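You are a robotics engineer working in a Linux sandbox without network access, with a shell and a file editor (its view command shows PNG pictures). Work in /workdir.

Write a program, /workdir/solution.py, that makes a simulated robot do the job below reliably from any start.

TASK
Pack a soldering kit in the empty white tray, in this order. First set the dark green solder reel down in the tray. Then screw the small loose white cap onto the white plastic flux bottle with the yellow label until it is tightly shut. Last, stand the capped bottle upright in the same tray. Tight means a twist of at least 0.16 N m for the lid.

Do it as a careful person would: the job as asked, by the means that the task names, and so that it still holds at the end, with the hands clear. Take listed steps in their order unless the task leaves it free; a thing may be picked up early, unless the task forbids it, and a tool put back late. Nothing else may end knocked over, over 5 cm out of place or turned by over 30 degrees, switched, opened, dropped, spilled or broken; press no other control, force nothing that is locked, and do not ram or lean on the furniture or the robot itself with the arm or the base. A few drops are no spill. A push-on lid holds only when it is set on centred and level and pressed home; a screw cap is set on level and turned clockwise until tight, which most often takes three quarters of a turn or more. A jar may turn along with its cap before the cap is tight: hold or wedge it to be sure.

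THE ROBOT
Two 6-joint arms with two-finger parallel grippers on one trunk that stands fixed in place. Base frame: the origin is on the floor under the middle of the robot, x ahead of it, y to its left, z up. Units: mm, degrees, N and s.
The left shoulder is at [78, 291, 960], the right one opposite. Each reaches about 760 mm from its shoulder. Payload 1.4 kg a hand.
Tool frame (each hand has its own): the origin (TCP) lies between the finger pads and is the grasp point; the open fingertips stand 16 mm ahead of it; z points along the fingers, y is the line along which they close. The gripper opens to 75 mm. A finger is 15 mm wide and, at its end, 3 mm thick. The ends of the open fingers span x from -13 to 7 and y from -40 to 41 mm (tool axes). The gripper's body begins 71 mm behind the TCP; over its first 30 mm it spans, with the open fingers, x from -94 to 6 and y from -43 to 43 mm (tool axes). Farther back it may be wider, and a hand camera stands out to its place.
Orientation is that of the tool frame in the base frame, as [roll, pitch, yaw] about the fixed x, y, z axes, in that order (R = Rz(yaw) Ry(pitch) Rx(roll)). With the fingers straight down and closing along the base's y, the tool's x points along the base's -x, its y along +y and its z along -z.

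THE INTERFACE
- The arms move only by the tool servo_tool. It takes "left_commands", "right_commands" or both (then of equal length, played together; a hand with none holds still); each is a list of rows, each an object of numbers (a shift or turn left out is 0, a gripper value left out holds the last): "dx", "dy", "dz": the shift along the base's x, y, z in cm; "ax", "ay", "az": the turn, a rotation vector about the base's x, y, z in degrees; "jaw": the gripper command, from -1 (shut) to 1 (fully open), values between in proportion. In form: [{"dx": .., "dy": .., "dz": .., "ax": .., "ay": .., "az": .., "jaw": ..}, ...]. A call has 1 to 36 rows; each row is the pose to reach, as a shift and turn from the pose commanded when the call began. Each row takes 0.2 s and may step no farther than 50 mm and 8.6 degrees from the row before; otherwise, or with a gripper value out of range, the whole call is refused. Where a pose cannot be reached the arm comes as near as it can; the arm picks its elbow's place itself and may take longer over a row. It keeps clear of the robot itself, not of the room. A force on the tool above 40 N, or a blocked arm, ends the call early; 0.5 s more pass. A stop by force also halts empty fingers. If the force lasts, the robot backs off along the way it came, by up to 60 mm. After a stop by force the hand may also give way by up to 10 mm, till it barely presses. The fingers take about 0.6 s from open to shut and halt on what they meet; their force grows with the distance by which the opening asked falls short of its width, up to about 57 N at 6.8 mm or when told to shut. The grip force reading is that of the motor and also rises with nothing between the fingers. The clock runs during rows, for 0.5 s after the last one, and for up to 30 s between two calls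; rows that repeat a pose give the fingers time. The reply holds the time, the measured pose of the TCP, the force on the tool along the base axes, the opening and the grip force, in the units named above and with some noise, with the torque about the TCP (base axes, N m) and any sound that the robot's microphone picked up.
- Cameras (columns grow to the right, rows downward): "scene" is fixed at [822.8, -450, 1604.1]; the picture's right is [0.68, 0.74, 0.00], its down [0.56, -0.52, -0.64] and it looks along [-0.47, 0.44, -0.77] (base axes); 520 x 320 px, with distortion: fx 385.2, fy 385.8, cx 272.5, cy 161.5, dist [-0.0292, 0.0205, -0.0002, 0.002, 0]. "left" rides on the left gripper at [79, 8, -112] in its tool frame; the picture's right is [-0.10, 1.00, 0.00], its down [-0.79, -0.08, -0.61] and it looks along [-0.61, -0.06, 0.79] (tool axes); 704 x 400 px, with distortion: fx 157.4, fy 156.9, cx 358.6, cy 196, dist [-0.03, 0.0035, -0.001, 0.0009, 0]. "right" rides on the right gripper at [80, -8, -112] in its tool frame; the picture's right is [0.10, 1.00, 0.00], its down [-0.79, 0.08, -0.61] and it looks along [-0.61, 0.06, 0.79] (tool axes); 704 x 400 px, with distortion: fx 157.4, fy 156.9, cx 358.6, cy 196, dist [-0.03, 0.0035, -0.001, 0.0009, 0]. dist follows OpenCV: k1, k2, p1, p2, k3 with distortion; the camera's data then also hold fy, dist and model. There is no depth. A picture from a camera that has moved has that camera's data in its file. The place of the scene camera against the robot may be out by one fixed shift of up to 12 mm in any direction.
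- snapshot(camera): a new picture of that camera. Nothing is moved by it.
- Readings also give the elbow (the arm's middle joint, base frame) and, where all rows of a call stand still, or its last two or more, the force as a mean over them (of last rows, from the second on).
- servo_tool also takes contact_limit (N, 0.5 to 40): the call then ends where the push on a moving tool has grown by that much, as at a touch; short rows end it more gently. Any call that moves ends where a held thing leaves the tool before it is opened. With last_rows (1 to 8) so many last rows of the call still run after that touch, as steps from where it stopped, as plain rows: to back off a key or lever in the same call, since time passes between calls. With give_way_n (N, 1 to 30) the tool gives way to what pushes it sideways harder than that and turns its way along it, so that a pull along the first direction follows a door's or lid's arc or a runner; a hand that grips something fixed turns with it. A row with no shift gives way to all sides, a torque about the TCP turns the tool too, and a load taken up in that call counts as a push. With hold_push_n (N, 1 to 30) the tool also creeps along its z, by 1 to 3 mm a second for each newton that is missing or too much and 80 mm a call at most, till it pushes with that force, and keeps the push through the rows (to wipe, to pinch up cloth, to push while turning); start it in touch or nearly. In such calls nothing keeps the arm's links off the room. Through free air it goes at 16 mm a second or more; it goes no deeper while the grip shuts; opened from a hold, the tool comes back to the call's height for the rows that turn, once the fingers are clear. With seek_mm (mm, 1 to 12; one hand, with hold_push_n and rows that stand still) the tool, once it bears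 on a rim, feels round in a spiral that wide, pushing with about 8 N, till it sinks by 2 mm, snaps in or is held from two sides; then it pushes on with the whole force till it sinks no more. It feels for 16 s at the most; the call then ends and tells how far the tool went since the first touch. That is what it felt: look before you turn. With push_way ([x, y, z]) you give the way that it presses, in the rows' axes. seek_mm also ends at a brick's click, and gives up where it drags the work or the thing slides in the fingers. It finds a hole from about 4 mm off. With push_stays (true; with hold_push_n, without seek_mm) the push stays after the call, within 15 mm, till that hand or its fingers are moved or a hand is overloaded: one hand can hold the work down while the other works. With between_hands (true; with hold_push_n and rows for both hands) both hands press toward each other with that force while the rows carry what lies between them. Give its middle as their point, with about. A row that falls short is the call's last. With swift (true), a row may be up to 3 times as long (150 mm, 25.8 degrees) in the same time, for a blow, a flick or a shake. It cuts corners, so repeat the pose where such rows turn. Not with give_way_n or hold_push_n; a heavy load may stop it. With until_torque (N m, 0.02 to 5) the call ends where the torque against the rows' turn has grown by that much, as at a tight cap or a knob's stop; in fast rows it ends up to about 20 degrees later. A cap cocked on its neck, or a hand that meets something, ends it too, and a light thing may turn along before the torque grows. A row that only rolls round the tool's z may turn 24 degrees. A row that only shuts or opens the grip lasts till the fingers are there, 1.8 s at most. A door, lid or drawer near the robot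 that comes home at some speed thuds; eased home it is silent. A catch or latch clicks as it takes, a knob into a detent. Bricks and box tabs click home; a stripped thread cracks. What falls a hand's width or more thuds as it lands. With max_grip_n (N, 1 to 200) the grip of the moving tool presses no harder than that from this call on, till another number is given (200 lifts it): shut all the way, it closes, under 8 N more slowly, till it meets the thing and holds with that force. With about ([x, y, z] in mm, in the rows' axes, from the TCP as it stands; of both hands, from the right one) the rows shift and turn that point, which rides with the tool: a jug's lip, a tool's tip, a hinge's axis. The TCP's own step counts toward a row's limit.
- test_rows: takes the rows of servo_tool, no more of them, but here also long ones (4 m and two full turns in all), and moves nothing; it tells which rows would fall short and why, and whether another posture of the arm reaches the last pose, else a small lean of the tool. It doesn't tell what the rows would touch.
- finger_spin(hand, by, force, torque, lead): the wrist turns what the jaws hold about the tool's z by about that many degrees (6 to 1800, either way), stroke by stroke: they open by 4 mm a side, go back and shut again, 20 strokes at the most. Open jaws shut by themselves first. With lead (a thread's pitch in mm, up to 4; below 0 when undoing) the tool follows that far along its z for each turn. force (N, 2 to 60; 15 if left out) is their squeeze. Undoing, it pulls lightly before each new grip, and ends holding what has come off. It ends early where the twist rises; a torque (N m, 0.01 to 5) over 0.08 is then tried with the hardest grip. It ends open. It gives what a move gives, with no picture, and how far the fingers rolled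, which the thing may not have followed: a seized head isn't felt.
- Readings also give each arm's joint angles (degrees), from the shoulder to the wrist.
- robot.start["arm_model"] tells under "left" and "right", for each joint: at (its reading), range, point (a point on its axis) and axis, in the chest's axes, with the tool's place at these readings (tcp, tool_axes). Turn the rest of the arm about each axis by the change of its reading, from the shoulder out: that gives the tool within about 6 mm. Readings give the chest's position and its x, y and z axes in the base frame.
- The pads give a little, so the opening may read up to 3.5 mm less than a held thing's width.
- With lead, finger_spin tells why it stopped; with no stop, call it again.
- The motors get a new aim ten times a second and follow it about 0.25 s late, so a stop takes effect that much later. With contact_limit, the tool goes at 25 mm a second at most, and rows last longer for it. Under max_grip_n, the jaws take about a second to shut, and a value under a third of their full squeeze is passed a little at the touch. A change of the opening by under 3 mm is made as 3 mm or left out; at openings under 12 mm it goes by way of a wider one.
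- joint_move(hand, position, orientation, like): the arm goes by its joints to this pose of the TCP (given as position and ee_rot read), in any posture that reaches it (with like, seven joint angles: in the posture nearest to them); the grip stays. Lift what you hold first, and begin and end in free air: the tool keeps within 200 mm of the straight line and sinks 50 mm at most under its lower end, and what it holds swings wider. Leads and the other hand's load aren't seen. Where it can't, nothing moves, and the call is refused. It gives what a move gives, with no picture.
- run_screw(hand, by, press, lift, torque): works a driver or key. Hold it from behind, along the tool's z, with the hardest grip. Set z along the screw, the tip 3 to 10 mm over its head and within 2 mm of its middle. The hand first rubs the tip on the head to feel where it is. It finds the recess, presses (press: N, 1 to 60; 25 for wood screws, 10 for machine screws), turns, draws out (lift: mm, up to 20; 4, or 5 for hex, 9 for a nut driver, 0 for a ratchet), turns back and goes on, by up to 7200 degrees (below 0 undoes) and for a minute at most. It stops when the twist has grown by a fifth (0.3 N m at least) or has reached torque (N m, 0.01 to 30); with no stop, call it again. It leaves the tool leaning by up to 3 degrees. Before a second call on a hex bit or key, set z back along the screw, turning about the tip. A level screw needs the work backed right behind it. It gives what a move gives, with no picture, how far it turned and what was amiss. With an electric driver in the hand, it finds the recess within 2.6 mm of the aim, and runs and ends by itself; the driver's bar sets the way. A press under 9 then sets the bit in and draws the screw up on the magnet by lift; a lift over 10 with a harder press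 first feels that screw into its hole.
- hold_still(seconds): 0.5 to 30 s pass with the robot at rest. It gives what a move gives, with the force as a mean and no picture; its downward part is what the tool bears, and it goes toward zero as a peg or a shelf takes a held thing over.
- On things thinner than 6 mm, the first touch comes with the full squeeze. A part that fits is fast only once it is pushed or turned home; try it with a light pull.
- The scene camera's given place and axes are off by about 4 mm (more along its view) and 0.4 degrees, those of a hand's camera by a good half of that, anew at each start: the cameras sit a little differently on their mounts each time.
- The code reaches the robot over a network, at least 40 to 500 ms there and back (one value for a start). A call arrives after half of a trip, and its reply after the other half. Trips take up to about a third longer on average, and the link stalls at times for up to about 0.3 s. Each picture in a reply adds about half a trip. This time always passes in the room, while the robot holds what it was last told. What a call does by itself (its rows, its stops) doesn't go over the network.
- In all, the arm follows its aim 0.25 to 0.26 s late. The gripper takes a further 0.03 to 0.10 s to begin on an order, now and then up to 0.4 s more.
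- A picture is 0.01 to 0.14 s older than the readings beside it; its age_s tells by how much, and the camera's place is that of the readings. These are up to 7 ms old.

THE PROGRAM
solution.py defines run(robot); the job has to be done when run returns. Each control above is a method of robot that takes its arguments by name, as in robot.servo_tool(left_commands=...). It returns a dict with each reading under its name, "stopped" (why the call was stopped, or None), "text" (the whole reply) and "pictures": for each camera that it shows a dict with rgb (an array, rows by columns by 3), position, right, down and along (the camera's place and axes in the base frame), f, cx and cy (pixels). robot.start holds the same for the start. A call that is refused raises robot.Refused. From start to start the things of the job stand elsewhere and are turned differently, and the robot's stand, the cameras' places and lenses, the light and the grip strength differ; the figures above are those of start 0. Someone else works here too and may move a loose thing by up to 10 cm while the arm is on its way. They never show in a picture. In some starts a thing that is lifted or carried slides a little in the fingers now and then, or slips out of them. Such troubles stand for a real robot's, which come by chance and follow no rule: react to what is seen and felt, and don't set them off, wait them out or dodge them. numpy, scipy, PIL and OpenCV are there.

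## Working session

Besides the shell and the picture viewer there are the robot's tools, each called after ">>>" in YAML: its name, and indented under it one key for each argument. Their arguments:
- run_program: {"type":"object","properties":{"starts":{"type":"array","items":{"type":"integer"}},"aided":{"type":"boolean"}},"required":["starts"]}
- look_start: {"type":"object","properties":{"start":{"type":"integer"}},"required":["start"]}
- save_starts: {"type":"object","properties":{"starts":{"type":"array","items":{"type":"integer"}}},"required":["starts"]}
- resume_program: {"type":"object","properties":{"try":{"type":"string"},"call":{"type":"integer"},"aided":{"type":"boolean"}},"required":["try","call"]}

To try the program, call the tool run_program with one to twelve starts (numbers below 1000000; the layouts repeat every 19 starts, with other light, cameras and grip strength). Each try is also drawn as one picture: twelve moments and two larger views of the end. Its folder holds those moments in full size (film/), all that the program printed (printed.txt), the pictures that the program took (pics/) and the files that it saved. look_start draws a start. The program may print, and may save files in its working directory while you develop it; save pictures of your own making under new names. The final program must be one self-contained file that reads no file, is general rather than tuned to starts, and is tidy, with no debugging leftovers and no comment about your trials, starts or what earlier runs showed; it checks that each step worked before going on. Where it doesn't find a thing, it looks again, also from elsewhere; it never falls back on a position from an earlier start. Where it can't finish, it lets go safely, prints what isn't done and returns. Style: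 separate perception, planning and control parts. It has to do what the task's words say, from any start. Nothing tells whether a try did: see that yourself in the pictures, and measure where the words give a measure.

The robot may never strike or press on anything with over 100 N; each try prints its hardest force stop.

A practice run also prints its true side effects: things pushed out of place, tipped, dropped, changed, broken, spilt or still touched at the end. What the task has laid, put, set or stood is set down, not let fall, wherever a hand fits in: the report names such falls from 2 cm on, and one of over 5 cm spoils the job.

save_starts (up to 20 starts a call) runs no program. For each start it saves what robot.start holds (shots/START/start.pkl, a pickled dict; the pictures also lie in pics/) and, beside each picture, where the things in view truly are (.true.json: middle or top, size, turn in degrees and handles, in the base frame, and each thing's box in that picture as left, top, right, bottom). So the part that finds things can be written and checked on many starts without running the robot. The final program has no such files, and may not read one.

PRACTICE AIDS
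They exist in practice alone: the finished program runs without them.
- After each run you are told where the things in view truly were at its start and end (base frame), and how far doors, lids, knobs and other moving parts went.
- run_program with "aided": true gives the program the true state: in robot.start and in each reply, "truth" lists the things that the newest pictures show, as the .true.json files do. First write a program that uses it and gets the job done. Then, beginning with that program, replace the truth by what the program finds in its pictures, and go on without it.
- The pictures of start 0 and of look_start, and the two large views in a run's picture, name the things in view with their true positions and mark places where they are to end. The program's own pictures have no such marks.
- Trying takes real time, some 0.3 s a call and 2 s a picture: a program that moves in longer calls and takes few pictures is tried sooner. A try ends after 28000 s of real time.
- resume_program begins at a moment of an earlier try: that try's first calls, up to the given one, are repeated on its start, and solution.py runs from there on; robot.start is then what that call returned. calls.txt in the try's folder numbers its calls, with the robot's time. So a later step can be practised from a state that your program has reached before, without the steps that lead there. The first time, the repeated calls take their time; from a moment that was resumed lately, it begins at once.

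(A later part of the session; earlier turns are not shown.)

```bash
cd /workdir && cat src/p2_model.py
```

```text
# ======================================================================================
# Where the arms, the cameras and the things truly are
# ======================================================================================

JOINTS = [0, 1, 3, 4, 5, 6]  # the readings list a seventh joint that doesn't move
LEAST_BEND = 38.0  # of the elbow; a straighter arm is unsteady


def read_pose(reply, side):
    axes = Rotation.from_euler("xyz", reply[f"{side}_ee_rot"], degrees=True).as_matrix()
    return Pose(np.array(reply[f"{side}_position"], float), axes)


def hand_pose(at, azimuth, tilt):
    """Fingers closing level, tilted from straight down toward an azimuth."""
    return Pose(np.array(at, float), turn(azimuth * UP) @ turn([0, -tilt, 0]) @ np.diag([-1.0, 1.0, -1.0]))


class Kinematics:
    def __init__(self, start, side):
        model = start["arm_model"][side]
        chest = frame(start["chest position"], start["chest axes"])
        self.home = np.array(model["at"], float)[JOINTS]
        self.limits = np.array(model["range"], float)[JOINTS].T
        self.points = chest.outward(np.array(model["point"])[JOINTS])
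        self.axes = unit(np.array(model["axis"])[JOINTS]) @ chest.axes.T
        self.tool = chest * frame(model["tcp"], model["tool_axes"])

    @property
    def base(self):
        return self.points[0]

    def shifted(self, shift):
        other = copy(self)
        other.points, other.tool = self.points + shift, self.tool.shifted(shift)
        return other

    def chain(self, joints):
        """The tool's pose, and the Jacobian of its place and orientation."""
        link, axes, points = Pose(np.zeros(3)), [], []
        for rotation, point, axis in zip(turn(self.axes * (joints - self.home)[:, None]), self.points, self.axes):
            axes.append(link.axes @ axis)
            points.append(link.outward(point))
            link = link * Pose(point - rotation @ point, rotation)
        tool = link * self.tool
        return tool, np.hstack([np.radians(np.cross(axes, tool.at - np.array(points))), axes]).T

    def forward(self, joints):
        return self.chain(joints)[0]

    def inverse(self, pose, seed=None):
        """The joint angles for a pose, ignoring their limits; None if it is out of reach."""
        joints = np.array([heading(pose.at - self.base), 40.0, 85.0, 30.0, 90.0, 0.0] if seed is None else seed, float)
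        for _ in range(20):
            tool, jacobian = self.chain(joints)
            error = np.r_[pose.at - tool.at, turn_vector(pose.axes @ tool.axes.T)]
            if np.abs(error).max() < 0.01:
                return joints
            step = np.linalg.solve(jacobian.T @ jacobian + 1e-3 * np.eye(6), jacobian.T @ error)
            joints += step * min(1.0, 25.0 / np.abs(step).max())
            joints[2] = max(joints[2], 18.0)  # keeps the elbow up
        return None

    def slack(self, joints):
        """How far the joint nearest to its limit is from it."""
        return float(min(np.min([joints - self.limits[0], self.limits[1] - joints]), joints[2] - LEAST_BEND))


class Estimator:
    """One Kalman filter for named groups of unknowns. Slopes are given as a dict by those names."""

    def __init__(self):
        self.state, self.spread, self.slots = np.zeros(0), np.zeros((0, 0)), {}

    def __getitem__(self, name):
        return self.state[self.slots[name]]

    def reset(self, name, value, spread):
        """Starts a group afresh, unrelated to all others."""
        if name not in self.slots:
            self.slots[name] = slice(len(self.state), len(self.state) + len(value))
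            self.state, self.spread = np.append(self.state, value), np.pad(self.spread, (0, len(value)))
        slot = self.slots[name]
        self.spread[slot, :] = self.spread[:, slot] = 0.0
        self.state[slot], self.spread[slot, slot] = value, spread

    def loosen(self, name, errors):
        self.spread[self.slots[name], self.slots[name]] += np.diag(np.square(errors))

    def _rows(self, slopes):
        return sum(np.atleast_2d(block) @ np.eye(len(self.state))[self.slots[name]] for name, block in slopes.items())

    def doubt(self, slopes):
        rows = self._rows(slopes)
        return np.sqrt(np.diag(rows @ self.spread @ rows.T))

    def update(self, error, slopes, noise):
        """Takes in a measurement, unless it is far off what is known. Returns whether it did."""
        error, rows = np.atleast_1d(error), self._rows(slopes)
        total = np.linalg.inv(rows @ self.spread @ rows.T + noise)
        if error @ total @ error > 25:
            return False
        gain = self.spread @ rows.T @ total
        self.state = self.state + gain @ error
        self.spread = self.spread - gain @ rows @ self.spread
        return True


class SceneCamera:
    """The fixed camera. Unknown are the errors of its given place and orientation."""
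    name, load = "scene", None

    def __init__(self, estimator):
        self.estimator, self.given = estimator, None
        estimator.reset(self.name, np.zeros(6), np.diag([7.0] * 3 + [0.4] * 3) ** 2)

    def read_camera(self, pose):
        self.given = pose

    def camera(self):
        """The camera's true pose, and the slopes of its place and orientation by the unknowns."""
        errors = self.estimator[self.name]
        return Pose(self.given.at + errors[:3], turn(errors[3:]) @ self.given.axes), np.eye(6)


class ArmModel:
    """An arm with its camera. Unknown are the offsets of its joint readings, its camera's mount and its base.

    The offsets turn the hand by degrees, yet leave it within millimetres of its reading where it rests.
    """

    def __init__(self, start, side, estimator):
        self.name, self.estimator = side, estimator
        self.nominal = Kinematics(start, side)
        self.given_mount = read_pose(start, side).inverse() * View(start["pictures"][side]).pose
        self.load = None
        self.read(start)
        rest = self.nominal.inverse(hand_pose([300.0, np.copysign(290.0, self.nominal.base[1]), 1000.0], 0.0, 0.0))
        errors = np.diag([0.5, 0.4, 0.4, 2.0, 2.0, 2.5] + [1.5] * 3 + [2.0] * 3)
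        errors[9:, :6] = -self.nominal.chain(rest)[1][:3] @ errors[:6, :6]
        estimator.reset(side, np.zeros(12), errors @ errors.T)

    def read(self, reply):
        self.joints = np.array(reply[f"{self.name}_joint angles"], float)[JOINTS]
        self._refine(read_pose(reply, self.name))
        self.opening = reply[f"{self.name}_grip_width"]
        self.twist = reply[f"{self.name}_moment"][2]
        self.reply = reply

    def read_camera(self, pose):
        """Takes in the reading that comes with a picture. The offsets change a little with posture and load."""
        self._refine(pose * self.given_mount.inverse())
        self.estimator.loosen(self.name, [0.06] * 6 + [0.0] * 3 + [0.3] * 3)

    def _refine(self, tool):
        """Takes the joint angles from a reading of the tool's pose, which is the finer one."""
        joints = self.nominal.inverse(tool, self.joints)
        if joints is not None and np.abs(joints - self.joints).max() < 2.0:
            self.joints = joints

    @property
    def offsets(self):
        return self.estimator[self.name][:6]

    @property
    def mount(self):
        return self.given_mount.shifted(self.estimator[self.name][6:9])

    @property
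    def kinematics(self):
        return self.nominal.shifted(self.estimator[self.name][9:])

    @property
    def true_joints(self):
        return self.joints + self.offsets

    @property
    def pose(self):
        return self.kinematics.forward(self.true_joints)

    def camera(self):
        """The camera's true pose, and the slopes of its place and orientation by the unknowns."""
        tool, jacobian = self.kinematics.chain(self.true_joints)
        camera = tool * self.mount
        place = jacobian[:3] + np.radians(np.cross(jacobian[3:].T, camera.at - tool.at)).T
        return camera, np.block([[place, tool.axes, np.eye(3)], [jacobian[3:], np.zeros((3, 6))]])

    def learn_from_grip(self, aside):
        """Takes in how far aside in the tool's frame a thing was seen that lies midway between the fingers."""
        self.estimator.update(-aside, {self.name: np.eye(12)[7]}, 0.3 ** 2)

    def learn_from_touch(self, height):
        """Takes in that the fingertips, pointing down, rest on something of a known height."""
        tool, jacobian = self.kinematics.chain(self.true_joints)
        self.estimator.update(height + FINGER_AHEAD - tool.at[2], {self.name: np.r_[jacobian[2], np.zeros(3), UP]}, 1.0)

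    def heading_to(self, at):
        return heading(at - self.nominal.base)

    def reaches(self, pose, slack):
        joints = self.kinematics.inverse(pose)
        return joints is not None and self.nominal.slack(joints - self.offsets) > slack


def walls_between(tray, a, b):
    """The corners of those walls of the tray that have one of two points on either side."""
    corners, ends = box(*np.outer(TRAY_HALF, (-1, 1)), (0.0, TRAY.height)), tray.inward([a, b])
    return [tray.outward(corners[side * corners[:, axis] > 0]) for axis, side in product((0, 1), (-1, 1))
            if np.prod(side * ends[:, axis] - TRAY_HALF[axis]) < 0]


class Tracker:
    """Keeps the places of the things up to date, and calibrates the cameras by them and by the room's edges."""

    def __init__(self, robot, arms, estimator):
        self.robot, self.arms, self.estimator = robot, arms, estimator
        self.scene = SceneCamera(estimator)
        self.kinds = [BOTTLE, REEL, CAP, TRAY]
        self.places = {}
        self.proofs = {}  # how well each thing has been seen where it is taken to be

    def in_tray(self, at):
        return TRAY in self.places and bool(np.all(np.abs(self.places[TRAY].inward(at)[:2]) < TRAY_HALF))

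    def floor(self, at):
        return BENCH_Z + TRAY_FLOOR * self.in_tray(at)

    def note(self, kind, at=None, proof=1.0):
        """Records that a thing now stands at about this place, or else that its place is not known."""
        self.places.pop(kind, None)
        if at is not None:
            self.places[kind], self.proofs[kind] = Pose(np.append(at[:2], self.floor(at))), proof
            self.estimator.reset(kind, at[:2], 300.0 ** 2 * np.eye(2))

    def exchange(self, old, new):
        """For the bottle, when it has gained or lost its cap."""
        self.kinds = [new, REEL] + [CAP] * (new is BOTTLE) + [TRAY]
        place = self.places.pop(old, None)
        self.note(new, place and place.at)

    def doubt(self, eye):
        """Standard errors of a camera's place and orientation."""
        return self.estimator.doubt({eye.name: eye.camera()[1]})

    def view(self, eye, picture=None):
        """A new picture from a hand or from the scene camera, with the camera's true pose."""
        view = View(picture or self.robot.snapshot(camera=eye.name)["pictures"][eye.name])
        eye.read_camera(view.pose)
        view.pose, slopes = eye.camera()
        view = view.without(arm.pose.outward(part) for arm in self.arms for part in hand_parts(arm.opening))
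        found = room_turn(view, min(9.0, 1.0 + 3 * self.doubt(eye)[3:].max()))
        if found and self.estimator.update(found[0], {eye.name: slopes[3:]}, 4 * found[1] + 0.2 ** 2 * np.eye(3)):
            view.pose = Pose(eye.camera()[0].at, turn(found[0]) @ view.pose.axes)
        return view

    def _unobstructed(self, view, kind):
        """The view without the things that may cover this one."""
        others = [(other, place) for other, place in self.places.items() if other not in (kind, TRAY)]
        others += [(arm.load.kind, arm.pose * arm.load.pose) for arm in self.arms if arm.load]
        walls = []
        if kind in self.places and kind is not TRAY:
            at = self.places[kind].at
            others = [(other, place) for other, place in others if place.at[2] > BENCH_Z + 10
                      or level_distance(view.pose.at, place.at) < level_distance(view.pose.at, at)]
            walls = walls_between(self.places[TRAY], view.pose.at, at) if TRAY in self.places else []
        return view.without([place.outward(body(other)) for other, place in others] + walls)

    def _sight(self, view, kind, eye):
        """A thing as the view shows it: where it was, or not far from there, or else more clearly than there."""
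        view, known, doubt = self._unobstructed(view, kind), self.places.get(kind), self.doubt(eye)[:3]
        sighting = known and sight(view, kind, known, 5 + 1.5 * doubt[:2].max(), 1.5 + doubt[2])
        if sighting:
            return sighting
        for each in search(view, kind, 2 + doubt[2], known):
            if not known or level_distance(each.pose.at, known.at) < 140 or each.proof > self.proofs[kind] + 0.05:
                return each
        return None

    def _learn(self, kind, eye, sighting, ray):
        """Takes in where a thing's foot was seen from the camera. Returns whether that can be so."""
        floor = BENCH_Z if kind is TRAY else self.floor(sighting.pose.at)
        noise = (8 if kind is TRAY else 2) * sighting.spread + np.eye(3) * (1.0 + (0.005 * np.linalg.norm(ray)) ** 2)

        def update():
            camera, slopes = eye.camera()
            error = np.append(self.estimator[kind], floor) - camera.at - ray
            return self.estimator.update(error, {eye.name: slopes[:3], kind: -np.eye(3)[:, :2]}, noise)

        if kind not in self.places or not update():
            if kind in self.places and not sighting.convincing and sighting.visible < 0.7:
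                return False
            self.note(kind, sighting.pose.at, 0.0)
            if not update():
                self.note(kind)
                return False
        axes = sighting.pose.axes if sighting.convincing else self.places[kind].axes
        self.places[kind] = Pose(np.append(self.estimator[kind], floor), axes)
        self.proofs[kind] = max(self.proofs[kind], sighting.proof)
        return True

    @staticmethod
    def update_load(view, arm):
        """Finds how a thing lies in the hand that holds it. Returns whether the view shows it."""
        load, tool = arm.load, view.pose * arm.mount.inverse()
        expected = tool * load.pose
        sighting = sight(view, load.kind, expected, 3.0, 0.1 if load.kind is CAP else 1.0)
        if not sighting or np.linalg.norm(sighting.pose.at - expected.at) > 3.0:
            slid = [sight(view, load.kind, expected.shifted(-drop * UP), 4.0, 3.0, [tool.axes[:, 1]])
                    for drop in np.arange(0.0, min(load.kind.height, 45.0), 8.0)]
            slid = max(filter(None, slid), key=lambda each: each.support, default=None)
            if slid and slid.support > (sighting.support + 0.1 if sighting else 0.6):
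                sighting = slid
        if sighting is None:
            return False
        load.pose = tool.inverse() * sighting.pose
        if load.kind is CAP:
            before = arm.mount
            arm.learn_from_grip(load.pose.at[1])
            load.pose = arm.mount * before.inverse() * load.pose
        return True

    @staticmethod
    def load_rests_at(arm, height):
        """Corrects the load's distance from the camera, now that a touch has told the height of its foot."""
        foot = arm.pose.outward(arm.load.pose.at)
        ray = foot + arm.load.kind.height / 2 * UP - arm.camera()[0].at
        arm.load.pose = Pose(arm.pose.inward(foot + ray * (height - foot[2]) / ray[2]), arm.load.pose.axes)

    def look(self, eye=None, picture=None):
        """Takes a picture, with the scene camera if no arm is given, and learns from it. Returns the kinds seen."""
        eye = eye or self.scene
        view, seen = self.view(eye, picture), {}
        load = [eye.load.kind] if eye.load and self.update_load(view, eye) else []
        for kind in self.kinds:
            if not any(arm.load and arm.load.kind is kind for arm in self.arms):
                view.pose = Pose(eye.camera()[0].at, view.pose.axes)
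                sighting = self._sight(view, kind, eye)
                if sighting and self._learn(kind, eye, sighting, sighting.pose.at - view.pose.at):
                    seen[kind] = view.pose.inward(sighting.pose.at + kind.height * UP), sighting.spread
        for kind, place in self.places.items():
            at = np.append(self.estimator[kind], place.at[2])
            if kind in seen and kind is not TRAY and eye is not self.scene:
                top, noise = seen[kind]
                leeway = np.diag([4.0, 4.0, 2.0])  # up close, the picture knows better than the arm's model
                at += leeway @ np.linalg.solve(leeway + noise, eye.camera()[0].outward(top) - kind.height * UP - at)
            self.places[kind] = Pose(np.append(at[:2], place.at[2]), place.axes)
        return load + list(seen)
```

```bash
cd /workdir && cat src/p3_planning.py src/p4_control.py
```

```text
# ======================================================================================
# Planning
# ======================================================================================

STROKE = (85.0, -35.0)  # a screwing stroke, as headings of the left hand from its arm's own
LAST_TWIST = (30.0, -30.0)  # the tightening stroke, as headings from that of the holding hand
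BY_CAP = (0, CAP_SEAT + 20.0)  # the grip on the capped bottle by its cap
CAP_HOVER = 20.0  # the cap over the bottle's mouth, when it is lined up
HOLD_LIFT = 30.0  # raised so far, the bottle has room for both hands
HOLD_TILT, HOLD_HEIGHT, HOLD_SHORT, HOLD_RUN = 77.0, 57.0, 4.0, 55.0


@dataclass
class Load:
    """A thing in a hand, with its pose in the tool's frame and the place where it was taken up."""
    kind: Kind
    pose: Pose
    origin: np.ndarray

    @property
    def tilt(self):
        """The tilt of the hand at which the thing is upright."""
        return float(np.degrees(np.arctan2(-self.pose.axes[0, 2], -self.pose.axes[2, 2])))

    def hand_for(self, at, azimuth):
        """The pose of the hand that holds the thing upright with its foot at a place."""
        pose = hand_pose(at, azimuth, self.tilt)
        return pose.shifted(-pose.axes @ self.pose.at)


def azimuth_of(pose):
    return heading(np.cross(pose.axes[:, 1], UP))


def grip_on(kind, tilt, height, at):
    """A thing as it lies in the hand when gripped so."""
    return Load(kind, hand_pose(height * UP, 0, tilt).inverse(), at)


def between(start, goal, step, turn_step=6.0):
    """Poses along the straight way from start to goal, without start."""
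    shift, vector = goal.at - start.at, turn_vector(goal.axes @ start.axes.T)
    count = int(max(1, np.ceil(np.linalg.norm(shift) / step), np.ceil(np.linalg.norm(vector) / turn_step)))
    return [Pose(start.at + share * shift, turn(share * vector) @ start.axes) for share in np.arange(1, count + 1) / count]


def hand_points(opening, load=None):
    """Points all over the hand, its camera and its load, in the tool's frame."""
    camera = [box((74, 102), (-20, 20), (-107, -135)), np.array([[-14, 0, -120], [74, 0, -120]])]
    wrist = [box((-140, -14), (-30, 30), (-136, -200))]
    shares = np.linspace(0, 1, 6)[:, None]
    points = [a + shares * (b - a) for part in hand_parts(opening) + camera + wrist for a, b in combinations(part, 2)]
    return np.unique(np.vstack(points + ([load.pose.outward(body(load.kind))] if load else [])), axis=0)


class Obstacles:
    """What a hand has to keep clear of: the things on the bench, and the other hand."""

    def __init__(self, places, leave_out=(), other_arm=None):
        self.places = {kind: place for kind, place in places.items() if kind not in leave_out}
        self.hand = other_arm and cKDTree(other_arm.pose.outward(hand_points(other_arm.opening, other_arm.load)))

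    def gap(self, points):
        gaps = [100.0]
        for kind, place in self.places.items():
            local = place.inward(points)
            if kind is TRAY:
                beside = np.abs(np.max(np.abs(local[:, :2]) - TRAY_HALF, axis=1) + TRAY_WALL / 2) - TRAY_WALL / 2
            else:
                narrow = kind in (BOTTLE, CAPPED) and local[:, 2] > BOTTLE_BODY[-1][1]
                beside = np.hypot(local[:, 0], local[:, 1]) - np.where(narrow, CAP.radius, kind.radius)
            gaps.append(np.maximum(beside, local[:, 2] - kind.height).min())
        if self.hand:
            gaps.append(self.hand.query(points, distance_upper_bound=60.0)[0].min() - 5.0)
        return float(min(gaps))

    def room(self, points):
        """Like gap, but also to the bench and to the equipment at its back."""
        equipment = np.maximum(EQUIPMENT_X - points[:, 0], points[:, 2] - EQUIPMENT_Z)
        return min(self.gap(points), points[:, 2].min() - BENCH_Z, equipment.min())


def route(arm, goal, obstacles):
    """True joint angles along a way to a pose that keeps clear of everything."""
    kinematics, points = arm.kinematics, hand_points(arm.opening, arm.load)
    start, end = arm.true_joints, kinematics.inverse(goal)
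    if end is None:
        raise Setback(f"the {arm.name} hand can't reach its goal")
    ends = [(pose.at, obstacles.room(pose.outward(points))) for pose in (arm.pose, goal)]

    def clear(joints):
        pose = kinematics.forward(joints)
        need = min(25.0, *(room + 0.2 * np.linalg.norm(pose.at - at) for at, room in ends)) - 3.0
        return obstacles.room(pose.outward(points)) > need

    detours = np.random.default_rng(0).normal([0, -12, 0, 0, 0, 0], [8, 10, 14, 14, 5, 10], (150, 6))
    detours = detours[np.argsort(np.linalg.norm(detours * [1, 1, 0.7, 0.4, 0.3, 0.2], axis=1))]
    low, high = kinematics.limits + arm.offsets + [[4.0], [-4.0]]
    ways = ([np.clip(joints + detour, low, high) for joints in stations]
            for detour in detours for stations in ([(start + end) / 2], [start], [end], [start, end]))
    for vias in chain([[]], ways):
        corners = [start, *vias, end]
        path = [joints for a, b in zip(corners, corners[1:])
                for joints in np.linspace(a, b, 2 + int(np.abs((b - a) / [3, 3, 3, 5, 5, 5]).max()))[1:]]
        if all(clear(joints) for joints in path):
            return path
    raise Setback(f"no clear way for the {arm.name} hand")


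def hover_rise(load):
    """How far over its grip the hand has its fingertips clear of the thing's top."""
    return load.kind.height + 14.0 + FINGER_AHEAD - (load.hand_for(np.zeros(3), 0.0).at[2])


def grip_azimuth(arm, load, at, obstacles, slack=2.5):
    """The best heading of the hand for taking a thing at a place or leaving it there; None if there is none."""
    options, points = [], hand_points(JAW_OPEN if load.kind is not CAP else 50.0)
    for swing in (0, 20, -20, 40, -40, 60, -60, 80, -80, 100, -100):
        pose = load.hand_for(at, arm.heading_to(at) + swing)
        gap = obstacles.gap(pose.outward(points))
        if gap > 7.0:
            options.append((abs(swing) / 5 - min(gap, 25.0), swing, pose))
    for _, swing, pose in sorted(options, key=lambda option: option[0]):
        if all(arm.reaches(pose.shifted(rise * UP), slack) for rise in (0.0, hover_rise(load))):
            return arm.heading_to(at) + swing
    return None


def plan_transfer(arms, kind, spots, places):
    """The arm and the grip with which a thing can be taken to one of the spots; None if there is none."""
    at, obstacles = places[kind].at, Obstacles(places, [kind])
    for arm in sorted(arms, key=lambda each: level_distance(each.kinematics.base, at)):
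        for tilt, height in kind.grips:
            load = grip_on(kind, tilt, height, at)
            azimuth = grip_azimuth(arm, load, at, obstacles)
            if azimuth is not None and any(grip_azimuth(arm, load, spot, obstacles, 4.0) is not None for spot in spots):
                return arm, load, azimuth
    return None


def carry_height(arm, goal, obstacles):
    """The lowest rise over its goal at which a load gets there upright and clear of everything."""
    points = hand_points(arm.opening, arm.load)
    for rise in (20.0, 45.0, 65.0, 150.0):
        end = goal.shifted(rise * UP)
        path = between(arm.pose.shifted((end.at[2] - arm.pose.at[2]) * UP), end, 15.0)
        gaps = [obstacles.gap(pose.outward(points)) for pose in path]
        if min(gaps) > 10.0 and all(arm.reaches(pose, 1.0) for pose in path[::4]):
            return rise
    raise Setback(f"no clear way for the {arm.load.kind.name}")


def tray_spots(kind, places):
    """Places for a thing in the tray, best first. The reel leaves the half on the bottle's side free."""
    tray = places[TRAY]
    if kind is REEL:
        spots = tray.outward([[x, y, TRAY_FLOOR] for x in (0, -15, 15) for y in (-48, 48)])
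        return sorted(spots[:2], key=lambda spot: spot[1]) + list(spots[2:])
    spots = tray.outward(box(np.linspace(-30, 30, 5), np.linspace(-60, 60, 13), (TRAY_FLOOR,)))
    obstacles = Obstacles(places, [kind])
    gaps = np.array([obstacles.gap(spot + body(kind)) for spot in spots])
    return [spots[k] for k in np.argsort(-gaps)[:6] if gaps[k] > 8.0]


def bench_spots(kind, near, places, edge):
    """Free places on the bench for a thing, those nearest to a point first."""
    front = min(place.at[0] for place in places.values()) if edge is None else edge + 50.0
    spots = box(np.arange(front, EQUIPMENT_X - 60.0, 10.0), np.arange(-400.0, 401.0, 10.0), (BENCH_Z,))
    free = np.ones(len(spots), bool)
    for other, place in places.items():
        if other is TRAY:
            free &= np.max(np.abs(place.inward(spots)[:, :2]) - TRAY_HALF, axis=1) > kind.radius + 25.0
        elif other is not kind:
            free &= np.linalg.norm(spots - place.at, axis=1) > kind.radius + other.radius + 45.0
    return sorted(spots[free], key=lambda spot: level_distance(spot, near))


def hold_pose(bottle, azimuth, back=0.0):
    """The holding hand at the body of a bottle whose foot is at a place, or drawn back from there."""
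    return hand_pose(bottle + HOLD_HEIGHT * UP - (HOLD_SHORT + back) * turn(azimuth * UP)[:, 0], azimuth, HOLD_TILT)


def plan_capping(left, right, at, places, slack):
    """The heading of the holding hand, if a bottle that stands at a place can be capped there; else None."""
    cap, own = grip_on(CAP, 0, BY_CAP[1] - CAP_SEAT, at), left.heading_to(at)
    screwing = [(CAP_SEAT, own + swing) for swing in (*STROKE, 0.0)] + [(BOTTLE.height + CAP_HOVER, own + STROKE[0])]
    if not all(left.reaches(cap.hand_for(at + height * UP, azimuth), slack) for height, azimuth in screwing):
        return None
    obstacles, points = Obstacles(places, [BOTTLE, CAPPED, CAP]), hand_points(JAW_OPEN)
    raised = at + HOLD_LIFT * UP
    for swing in (0, -12, 12, -24, -36, -48):
        azimuth = right.heading_to(at) + swing
        holding = [hold_pose(raised, azimuth, back) for back in (0.0, HOLD_RUN / 2, HOLD_RUN)]
        twisting = [cap.hand_for(raised + CAP_SEAT * UP, azimuth + twist) for twist in LAST_TWIST]
        if (all(obstacles.gap(pose.outward(points)) > 8.0 + 2 * slack and right.reaches(pose, slack) for pose in holding)
                and all(left.reaches(pose, slack) for pose in twisting)):
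            return azimuth
    return None


# ======================================================================================
# Control
# ======================================================================================

STICTION = np.array([0.17, 0.7, 0.4, 0.25, 0.25, 0.3])  # by how much each joint trails its command, give or take a third
STIFFNESS = np.array([80.0, 80.0, 80.0, 10.0, 10.0, 10.0])  # N m per radian
ROWS_PER_CALL = 36


class Arm(ArmModel):
    """Moves one hand by true poses: makes up for the joints' offsets, sag and stiction."""

    def __init__(self, robot, side, estimator):
        super().__init__(robot.start, side, estimator)
        self.robot, self.aim = robot, self.joints.copy()
        self.sag = self.unloaded = np.zeros(6)
        self.push, self.planned = 0.0, None
        self.load_width, self.gape = 0.0, JAW_OPEN

    @property
    def holds(self):
        """Whether the load is still between the fingers."""
        return self.load is not None and self.opening > self.load_width - 6.0

    def _send(self, aims, opening=None, **options):
        origin, rows = self.nominal.forward(self.aim), []
        for aim in aims:
            pose = self.nominal.forward(aim)
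            values = np.r_[(pose.at - origin.at) / 10, turn_vector(pose.axes @ origin.axes.T)]
            rows.append(dict(zip(("dx", "dy", "dz", "ax", "ay", "az"), np.round(values, 4).tolist())))
            if opening is not None:
                rows[-1]["jaw"] = 2 * opening / JAW_OPEN - 1
        try:
            self.read(self.robot.servo_tool(**{f"{self.name}_commands": rows}, **options))
        except self.robot.Refused as refusal:
            raise Setback(f"the {self.name} arm has refused to move: {refusal}") from refusal
        self.aim = aims[-1]
        if self.reply["stopped"] or "out of reach" in self.reply["text"]:
            self.aim, self.push = self.joints + self.sag, 0.0
            raise Setback(f"the {self.name} arm was stopped: {self.reply['stopped'] or 'out of reach'}")

    def flex(self, true_joints, push):
        """How far the joints give when the load presses down with this force; below 0, the hand bears that weight."""
        tool, jacobian = self.nominal.chain(true_joints)
        lever = tool.axes @ self.load.pose.outward(self.load.kind.height / 2 * UP) if self.load else np.zeros(3)
        levers = np.degrees(jacobian[2]) + np.cross(jacobian[3:].T, lever)[:, 2]
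        return np.degrees(-push * levers / 1000 / STIFFNESS)

    @property
    def trail(self):
        """By how much the joints are behind their command, beyond what is accounted for."""
        return self.aim - self.sag - self.flex(self.true_joints, self.push) - self.joints

    def run(self, path, push=None):
        """Runs through true joint angles, one set to a row, while the downward push goes over to the given one."""
        push = self.push if push is None else push
        band = STICTION if self.push > 0 else np.clip(np.abs(self.trail), STICTION, 1.3 * STICTION)
        joints, lead = self.planned if self.push > 0 else (self.joints, np.clip(self.trail, -band, band))
        aims, last = [], self.aim
        for true_joints, force in zip(path, np.linspace(self.push, push, len(path) + 1)[1:]):
            following = true_joints - self.offsets
            lead = np.clip(lead + 12 * STICTION * (following - joints), -band, band)
            joints = following
            aim = np.clip(joints + self.sag + lead + self.flex(true_joints, force), *self.nominal.limits)
            rows = len(between(self.nominal.forward(last), self.nominal.forward(aim), 42.0, 7.5))
            aims += list(np.linspace(last, aim, rows + 1)[1:])
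            last = aim
        self.push, self.planned = push, (joints, lead)
        for first in range(0, len(aims), ROWS_PER_CALL):
            self._send(aims[first:first + ROWS_PER_CALL])
        if self.load and not self.holds:
            raise Setback(f"the {self.load.kind.name} has slipped out of the {self.name} hand")

    def follow(self, poses, push=None):
        path = [self.true_joints]
        for pose in poses:
            path.append(self.kinematics.inverse(pose, path[-1]))
            if path[-1] is None:
                raise Setback(f"the {self.name} hand can't reach its goal")
        self.run(path[1:], push)

    def move(self, goal, step=20.0):
        self.follow(between(self.pose, goal, step))

    def settle(self, goal, tolerance=2.0, step=20.0):
        """Moves to a pose in free air and corrects till it is within tolerance."""
        for _ in range(4):
            miss = max(np.linalg.norm(goal.at - self.pose.at), 2 * np.linalg.norm(turn_vector(goal.axes @ self.pose.axes.T)))
            if miss < tolerance:
                return
            self.move(goal, min(step, miss / 2.9))
            self.sag = self.sag + 0.5 * (self.trail - np.clip(self.trail, -1.3 * STICTION, 1.3 * STICTION))
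        if np.linalg.norm(goal.at - self.pose.at) > 5.0 + tolerance:
            raise Setback(f"something is in the way of the {self.name} hand")

    def touch_down(self, goal):
        """Comes down to a pose in which the hand or its load rests on something, and presses lightly."""
        self.move(goal, 2.5)
        self.sag = self.unloaded if self.load else self.sag
        self.follow([goal] * 4, 2.5)

    def lift(self, rise):
        """Takes the load's weight, and raises it."""
        goal, self.unloaded = self.pose.shifted(rise * UP), self.sag
        self.follow(between(self.pose, self.pose.shifted(2.0 * UP), 0.7), -self.load.kind.weight)
        self.settle(goal, 3.0, 5.0)

    def lower(self, goal):
        """Brings the load down to where it stands on something, and hands its weight over."""
        self.touch_down(goal)
        self.follow([self.pose] * 2, 0.0)

    def open(self, gape=None):
        """Opens the fingers so wide, or else as wide as they were before the last grip."""
        self.load, self.push, self.gape = None, 0.0, gape or self.gape
        self._send([self.aim] * 3, self.gape)

    def close_on(self, kind):
        """Grips, and checks that what is between the fingers is as wide as a thing of this kind."""
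        self._send([self.aim] * 3, 0.0, max_grip_n=kind.squeeze)
        self.load_width = self.opening
        if not -5.0 < self.opening - 2 * kind.radius < 3.0:
            raise Setback(f"the {self.name} hand has missed the {kind.name}")
```

```bash
cd /workdir && cat src/p5_task.py
```

```text
# ======================================================================================
# The task
# ======================================================================================

ATTEMPTS = 5
CAP_OPENING = 44.0  # the fingers around the cap
SCREW_PUSH = 10.0  # presses the cap into the thread and keeps the bottle from turning along
TIGHT = 0.3  # N m that both hands have to feel; well over the 0.16 asked for, as the readings are rough


class Packer:
    def __init__(self, robot):
        self.robot = robot
        estimator = Estimator()
        self.arms = self.left, self.right = Arm(robot, "left", estimator), Arm(robot, "right", estimator)
        self.tracker = Tracker(robot, self.arms, estimator)
        self.places = self.tracker.places
        self.edge = None

    # ---- Getting about and looking ---------------------------------------------------

    def obstacles(self, arm):
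        return Obstacles(self.places, other_arm=self.other(arm))

    def other(self, arm):
        return self.right if arm is self.left else self.left

    def travel(self, arm, goal):
        arm.run(route(arm, goal, self.obstacles(arm)))

    def lookouts(self, arm):
        """Poses from which a hand overlooks its half of the bench. It waits at the last one."""
        side = 1 if arm is self.left else -1
        return [hand_pose([x, side * y, z], side * azimuth, tilt)
                for x, y, z, azimuth, tilt in ((400, 200, 970, -5, 35), (350, 350, 960, -40, 10), (270, 380, 1000, 0, 0))]

    def park(self, arm):
        if np.linalg.norm(arm.pose.at - self.lookouts(arm)[-1].at) > 30.0:
            self.travel(arm, self.lookouts(arm)[-1])

    def glance(self):
        """Takes in what the three cameras show at the start."""
        pictures = self.robot.start["pictures"]
        self.edge = front_edge(View(pictures["scene"]))
        for eye in (self.tracker.scene, *self.arms):
            self.tracker.look(eye, pictures[eye.name])

    def survey(self):
        """Finds the things, and lets both arms learn their joints' offsets on the way."""
        for arm in self.arms:
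            for pose in self.lookouts(arm):
                self.travel(arm, pose)
                self.tracker.look(arm)

    def find(self, *kinds, anew=False):
        """Looks from more and more places till the places of these things are known, or till they are seen anew."""
        missing = {kind for kind in kinds if anew or kind not in self.places}
        for arm, pose in [(None, None)] + [(arm, pose) for arm in self.arms for pose in self.lookouts(arm)]:
            if missing:
                if arm:
                    self.park(self.other(arm))
                    self.travel(arm, pose)
                missing -= set(self.tracker.look(arm))
        for kind in missing:
            self.tracker.note(kind)
        if missing:
            raise Setback(f"the {missing.pop().name} is nowhere to be seen")

    def locate(self, arm, kind):
        """A thing's place as the hand's camera sees it now."""
        if kind not in self.tracker.look(arm):
            self.tracker.note(kind)
            raise Setback(f"the {kind.name} is no longer where it was")
        return self.places[kind].at

    def free_spots(self, kind, near):
        return bench_spots(kind, near, self.places, self.edge)

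    # ---- Taking and leaving things ---------------------------------------------------

    def take(self, kind, plan):
        """Grips a thing where it stands. plan gives the arm, the grip and the heading for it."""
        for _ in range(4):
            choice = plan()
            if choice is None:
                raise Setback(f"no hand can get at the {kind.name}")
            arm, load, azimuth = choice
            self.park(self.other(arm))
            arm.open(CAP_OPENING if kind is CAP else JAW_OPEN)
            self.travel(arm, load.hand_for(load.origin + hover_rise(load) * UP, azimuth))
            at = self.locate(arm, kind)
            if level_distance(at, load.origin) < 15.0:
                break
        else:
            raise Setback(f"the {kind.name} keeps moving")
        for rise in (hover_rise(load) - 8.0, 8.0):
            arm.settle(load.hand_for(at + rise * UP, azimuth), step=12.0)
            aimed, at = at, self.locate(arm, kind)
            if level_distance(at, aimed) > 6.0:
                raise Setback(f"the {kind.name} is no longer where it was")
        if kind is CAP and abs(load.tilt) < 1.0:
            arm.touch_down(load.hand_for(at - 2.0 * UP, azimuth))
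            arm.learn_from_touch(at[2])
            in_hand = Pose(np.append(arm.pose.inward(at)[:2], FINGER_AHEAD), arm.pose.axes.T)
        else:
            arm.settle(load.hand_for(at, azimuth), 3.0, 3.0)
            in_hand = None
        self.grip(arm, kind, at, kind, in_hand)
        return arm

    def grip(self, arm, kind, at, by, in_hand=None):
        """Closes the fingers on that part of a thing which by names."""
        arm.close_on(by)
        arm.load = Load(kind, in_hand or arm.pose.inverse() * Pose(at), at)
        arm.load.pose.at[1] = 0.0
        self.tracker.note(kind)

    def choose(self, arm, spots, last=None):
        """The first of the spots where the load can be left, with the heading for it. Sticks to the last choice."""
        obstacles = self.obstacles(arm)
        for spot in sorted(spots, key=lambda each: last is None or level_distance(each, last) > 8.0):
            azimuth = grip_azimuth(arm, arm.load, spot, obstacles)
            if azimuth is not None:
                return spot, azimuth
        raise Setback(f"there is no place for the {arm.load.kind.name}")

    def watch_load(self, arm, gripped):
        """Takes a look, and checks that the load still lies in the hand much as it was gripped."""
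        self.tracker.look(arm)
        slide = (arm.pose * gripped).inverse() * arm.pose * arm.load.pose
        if np.linalg.norm(slide.outward(arm.load.kind.height / 2 * UP) - arm.load.kind.height / 2 * UP) > 12.0 or slide.axes[2, 2] < 0.97:
            raise Setback(f"the {arm.load.kind.name} has slid in the fingers")

    def leave(self, arm, spots):
        """Carries the load to the first place that suits among those that spots gives, and sets it down."""
        gripped, at = arm.load.pose, None
        arm.lift(15.0)
        for _ in range(8):
            self.watch_load(arm, gripped)
            at, azimuth = self.choose(arm, spots(), at)
            goal = arm.load.hand_for(at, azimuth)
            if level_distance(arm.pose.at, goal.at) < 12.0:
                break
            end = goal.shifted(carry_height(arm, goal, self.obstacles(arm)) * UP)
            rise = end.at[2] - arm.pose.at[2]
            if rise > 8.0:
                arm.settle(arm.pose.shifted(rise * UP), 4.0, 12.0)
            else:
                arm.move(end, 15.0)
        else:
            raise Setback(f"the place for the {arm.load.kind.name} keeps moving")
        arm.settle(arm.load.hand_for(at + 12.0 * UP, azimuth), 3.0, 10.0)
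        self.tracker.look(arm)
        self.set_down(arm, at, azimuth)

    def set_down(self, arm, at, azimuth):
        """Stands the load on a place, lets go and rises clear of it."""
        load = arm.load
        arm.lower(load.hand_for(at, azimuth))
        self.tracker.note(load.kind, arm.pose.outward(load.pose.at))
        arm.open()
        arm.move(arm.pose.shifted(hover_rise(load) * UP), 12.0)

    def transfer(self, kind, spots):
        arm = self.take(kind, lambda: plan_transfer(self.arms, kind, spots(), self.places))
        self.leave(arm, spots)
        if kind not in self.tracker.look(arm):
            self.find(kind, anew=True)

    def pack(self, kind):
        """Stands a thing in the tray. One that has dropped into it is set down anew, if a hand can get at it."""
        self.find(kind, TRAY)

        def spots():
            return tray_spots(kind, self.places)

        if not self.tracker.in_tray(self.places[kind].at) or plan_transfer(self.arms, kind, spots(), self.places):
            self.transfer(kind, spots)
        if not self.tracker.in_tray(self.places[kind].at):
            raise Setback(f"the {kind.name} stands beside the tray")

    # ---- Capping the bottle ----------------------------------------------------------

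    def make_capping_room(self, bottle):
        """Moves the bottle, if it can't be capped where it stands."""
        if plan_capping(self.left, self.right, self.places[bottle].at, self.places, 1.5) is not None:
            return
        spots = (spot for spot in self.free_spots(bottle, self.places[bottle].at)
                 if level_distance(spot, self.left.kinematics.base) < 450.0)
        spot = next((spot for spot in spots if plan_capping(self.left, self.right, spot, self.places, 4.5) is not None), None)
        if spot is None:
            raise Setback("there is no place to cap the bottle")
        self.transfer(bottle, lambda: [spot])

    def take_cap(self):
        """Takes the cap from above with the left hand; if it lies out of reach for that, fetches it nearer first."""
        def plan():
            load = grip_on(CAP, *CAP.grips[0], self.places[CAP].at)
            azimuth = grip_azimuth(self.left, load, load.origin, Obstacles(self.places, [CAP]))
            return None if azimuth is None else (self.left, load, azimuth)

        if plan() is None:
            spots = self.free_spots(CAP, self.left.kinematics.base + [380.0, -50.0, 0.0])[:5]
            self.transfer(CAP, lambda: spots)
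        self.take(CAP, plan)

    def bring_cap(self):
        """Carries the cap over the bottle. Returns the heading of the hand."""
        arm = self.left
        self.tracker.look(arm)
        gripped = arm.load.pose
        arm.lift(20.0)
        for _ in range(4):
            self.watch_load(arm, gripped)
            aimed = self.places[BOTTLE].at
            if plan_capping(self.left, self.right, aimed, self.places, 0.0) is None:
                raise Setback("the bottle has been moved out of reach")
            azimuth = arm.heading_to(aimed) + STROKE[0]
            self.travel(arm, arm.load.hand_for(aimed + (BOTTLE.height + CAP_HOVER) * UP, azimuth))
            at = self.locate(arm, BOTTLE)
            if level_distance(at, aimed) < 12.0:
                arm.settle(arm.load.hand_for(at + (BOTTLE.height + 12.0) * UP, azimuth), 3.0)
                return azimuth
        raise Setback("the bottle keeps moving")

    def seat_cap(self, azimuth):
        """Dabs the cap down on the neck, lining it up anew by what each touch shows, till it sinks on."""
        arm = self.left
        at, lag = self.locate(arm, BOTTLE), np.zeros(3)
        aside = np.cross(UP, turn(arm.heading_to(at) * UP)[:, 0])
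        for _ in range(10):
            rim = arm.load.hand_for(at + lag + BOTTLE.height * UP, azimuth)
            corners = [arm.pose, arm.pose.shifted((rim.at[2] + 10.0 - arm.pose.at[2]) * UP),
                       rim.shifted(16.0 * UP + 5.0 * aside), rim.shifted(9.0 * UP), rim.shifted(-4.0 * UP)]
            arm.follow([pose for a, b, step in zip(corners, corners[1:], (4, 3, 2, 1.2)) for pose in between(a, b, step)])
            lag = (rim.at - arm.pose.at) * [1, 1, 0]
            at = self.locate(arm, BOTTLE)
            if level_distance(at, arm.pose.outward(arm.load.pose.at)) > 8.0:
                continue
            arm.follow(between(arm.pose, arm.pose.shifted(-8.0 * UP), 1.5))
            if arm.pose.outward(arm.load.pose.at)[2] < at[2] + CAP_SEAT + 5.0:
                arm.load = Load(CAPPED, arm.load.pose * Pose(-CAP_SEAT * UP), at)
                self.tracker.exchange(BOTTLE, CAPPED)
                self.tracker.note(CAPPED)
                return
            self.tracker.load_rests_at(arm, at[2] + BOTTLE.height)
        raise Setback("the cap won't go onto the neck")

    def screw(self):
        """One clockwise stroke with the bottle standing on the bench."""
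        arm = self.left
        at = arm.load.origin
        poses = [arm.load.hand_for(at, arm.heading_to(at) + swing) for swing in np.linspace(*STROKE, 25)]
        arm.follow([poses[0]] * 3, SCREW_PUSH)
        arm.follow(poses)
        arm.follow([poses[-1]] * 4, 0.0)
        self.release_cap()

    def grip_cap(self, azimuth):
        """Takes a new grip on the cap that sits on the bottle."""
        arm = self.left
        at = self.places[CAPPED].at
        load = grip_on(CAPPED, *BY_CAP, at)
        if np.linalg.norm(arm.pose.at - load.hand_for(at, azimuth).at) > 10.0:
            arm.open(CAP_OPENING)
            self.travel(arm, load.hand_for(at + hover_rise(load) * UP, azimuth))
            at = self.locate(arm, CAPPED)
        arm.settle(load.hand_for(at + 5.0 * UP, azimuth), 3.0, 12.0)
        at = self.locate(arm, CAPPED)
        arm.settle(load.hand_for(at, azimuth))
        try:
            self.grip(arm, CAPPED, at, CAP)
        except Setback:
            if abs(arm.opening - 2 * BOTTLE_NECK[0][0]) < 4.0:
                self.tracker.exchange(CAPPED, BOTTLE)
            raise

    def release_cap(self):
        arm = self.left
        self.tracker.note(CAPPED, arm.pose.outward(arm.load.pose.outward(CAP_SEAT * UP)))
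        arm.open()

    def raise_by_cap(self, azimuth):
        """Lifts the bottle, and brings the other hand up to its body. Returns where the bottle's foot is."""
        left, right = self.arms
        at = left.load.origin
        raised = at + HOLD_LIFT * UP
        right.open(JAW_OPEN)
        self.travel(right, hold_pose(raised, azimuth, HOLD_RUN))
        left.lift(HOLD_LIFT)
        for back in (HOLD_RUN / 2, 0.0):
            view = self.tracker.view(right)
            sighting = sight(view, CAPPED, Pose(raised), 15.0, 4.0)
            if sighting is None:
                if sight(view, BOTTLE, Pose(at), 15.0, 4.0):
                    self.tracker.exchange(CAPPED, BOTTLE)
                    self.tracker.note(BOTTLE, at)
                    left.load = Load(CAP, left.load.pose * Pose(CAP_SEAT * UP), self.free_spots(CAP, at)[0])
                raise Setback("the bottle hasn't come up with its cap")
            raised = sighting.pose.at
            right.settle(hold_pose(raised, azimuth, back), 2.0, 10.0)
        return raised

    def twist(self):
        """Turns the cap on against the holding hand. Returns the torque that both hands feel at the end."""
        left, right = self.arms
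        left.read(right.reply)
        start, right_rest, left_rest = left.pose, right.twist, left.twist
        centre = start.outward(left.load.pose.outward(CAP_SEAT * UP))
        for done in np.arange(0.0, LAST_TWIST[0] - LAST_TWIST[1], 6.0):
            left.follow([start.turned(-(done + step) * UP, centre) for step in (2.0, 4.0, 6.0, 6.0)])
            right.read(left.reply)
            torque = min(left.twist - left_rest - 0.1, right_rest - right.twist)
            if torque > TIGHT:
                break
        left.move(left.pose)
        return torque

    def tighten(self):
        """Twists the cap while the other hand holds the bottle. Returns the torque reached."""
        left, right = self.arms
        azimuth = plan_capping(left, right, self.places[CAPPED].at, self.places, -1.0)
        if azimuth is None:
            raise Setback("there is no room for the holding hand")
        self.grip_cap(azimuth + LAST_TWIST[0])
        try:
            self.raise_by_cap(azimuth)
            right.close_on(CAPPED)
            torque = self.twist()
        finally:
            self.withdraw_holding_hand()
        left.lower(left.load.hand_for(left.load.origin, azimuth_of(left.pose)))
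        self.release_cap()
        return torque

    def withdraw_holding_hand(self):
        left, right = self.arms
        if level_distance(right.pose.at, left.pose.at) < HOLD_RUN:
            right.open()
            right.move(right.pose.shifted(-HOLD_RUN * unit(right.pose.axes[:, 2] * [1, 1, 0])))

    def cap_bottle(self):
        if BOTTLE in self.tracker.kinds:
            self.find(BOTTLE, CAP, TRAY)
            self.make_capping_room(BOTTLE)
            self.take_cap()
            self.seat_cap(self.bring_cap())
            self.screw()
        else:
            self.find(CAPPED, TRAY)
            self.make_capping_room(CAPPED)
        for _ in range(3):
            self.grip_cap(self.left.heading_to(self.places[CAPPED].at) + STROKE[0])
            self.screw()
            torque = self.tighten()
            if torque > TIGHT:
                print(f"The cap is tight: both hands felt at least {torque:.2f} N m.")
                self.left.move(self.left.pose.shifted(28.0 * UP), 10.0)
                return
        raise Setback("the cap doesn't get tight")

    # ---- Getting out of trouble ------------------------------------------------------

    def put_back(self, arm):
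        """Sets the load down where it was taken up, or else near there."""
        load = arm.load
        at = np.append(arm.pose.outward(load.pose.at)[:2], load.origin[2])
        azimuth = azimuth_of(arm.pose)
        if level_distance(at, load.origin) > 15.0:
            arm.move(arm.pose.shifted(15.0 * UP), 5.0)
            at, azimuth = self.choose(arm, self.free_spots(load.kind, load.origin)[:60])
            self.travel(arm, load.hand_for(at + 20.0 * UP, azimuth))
            self.tracker.look(arm)
        self.set_down(arm, at, azimuth)

    def recover(self):
        """Empties the hands safely, takes them out of the way and looks at how things stand."""
        for arm in self.arms:
            for _ in range(3):
                if arm.holds:
                    with suppress(Setback):
                        self.put_back(arm)
            with suppress(Setback):
                if arm.holds:
                    foot = arm.pose.outward(arm.load.pose.at)
                    self.set_down(arm, np.append(foot[:2], self.tracker.floor(foot)), azimuth_of(arm.pose))
            with suppress(Setback):
                arm.open()
                arm.move(arm.pose.shifted(np.clip(BENCH_Z + CAPPED.height + 35.0 - arm.pose.at[2], 0.0, 100.0) * UP))
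        self.tracker.look()
        for arm in self.arms:
            with suppress(Setback):
                self.park(arm)
        self.tracker.look()

    # ---- The whole job ---------------------------------------------------------------

    def finish(self):
        """Takes the hands clear, and checks that the kit is in the tray."""
        for arm in self.arms:
            self.park(arm)
        for kind in (REEL, CAPPED):
            self.find(kind, TRAY, anew=True)
            if not self.tracker.in_tray(self.places[kind].at):
                self.pack(kind)
        for arm in self.arms:
            self.park(arm)

    def work(self):
        """Does the steps in their order. Returns those that aren't done."""
        steps = [("look over the bench", self.survey),
                 ("set the reel down in the tray", lambda: self.pack(REEL)),
                 ("screw the cap tightly onto the bottle", self.cap_bottle),
                 ("stand the capped bottle in the tray", lambda: self.pack(CAPPED)),
                 ("check the packed kit", self.finish)]
        self.glance()
        for number, (name, step) in enumerate(steps):
            for _ in range(ATTEMPTS):
                try:
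                    step()
                    break
                except Setback as setback:
                    print(f"While trying to {name}: {setback}.")
                    self.recover()
            else:
                return [name for name, _ in steps[number:]]
        return []


def run(robot):
    undone = Packer(robot).work()
    print("Not done: " + "; ".join(undone) + "." if undone else "The kit is packed.")
```

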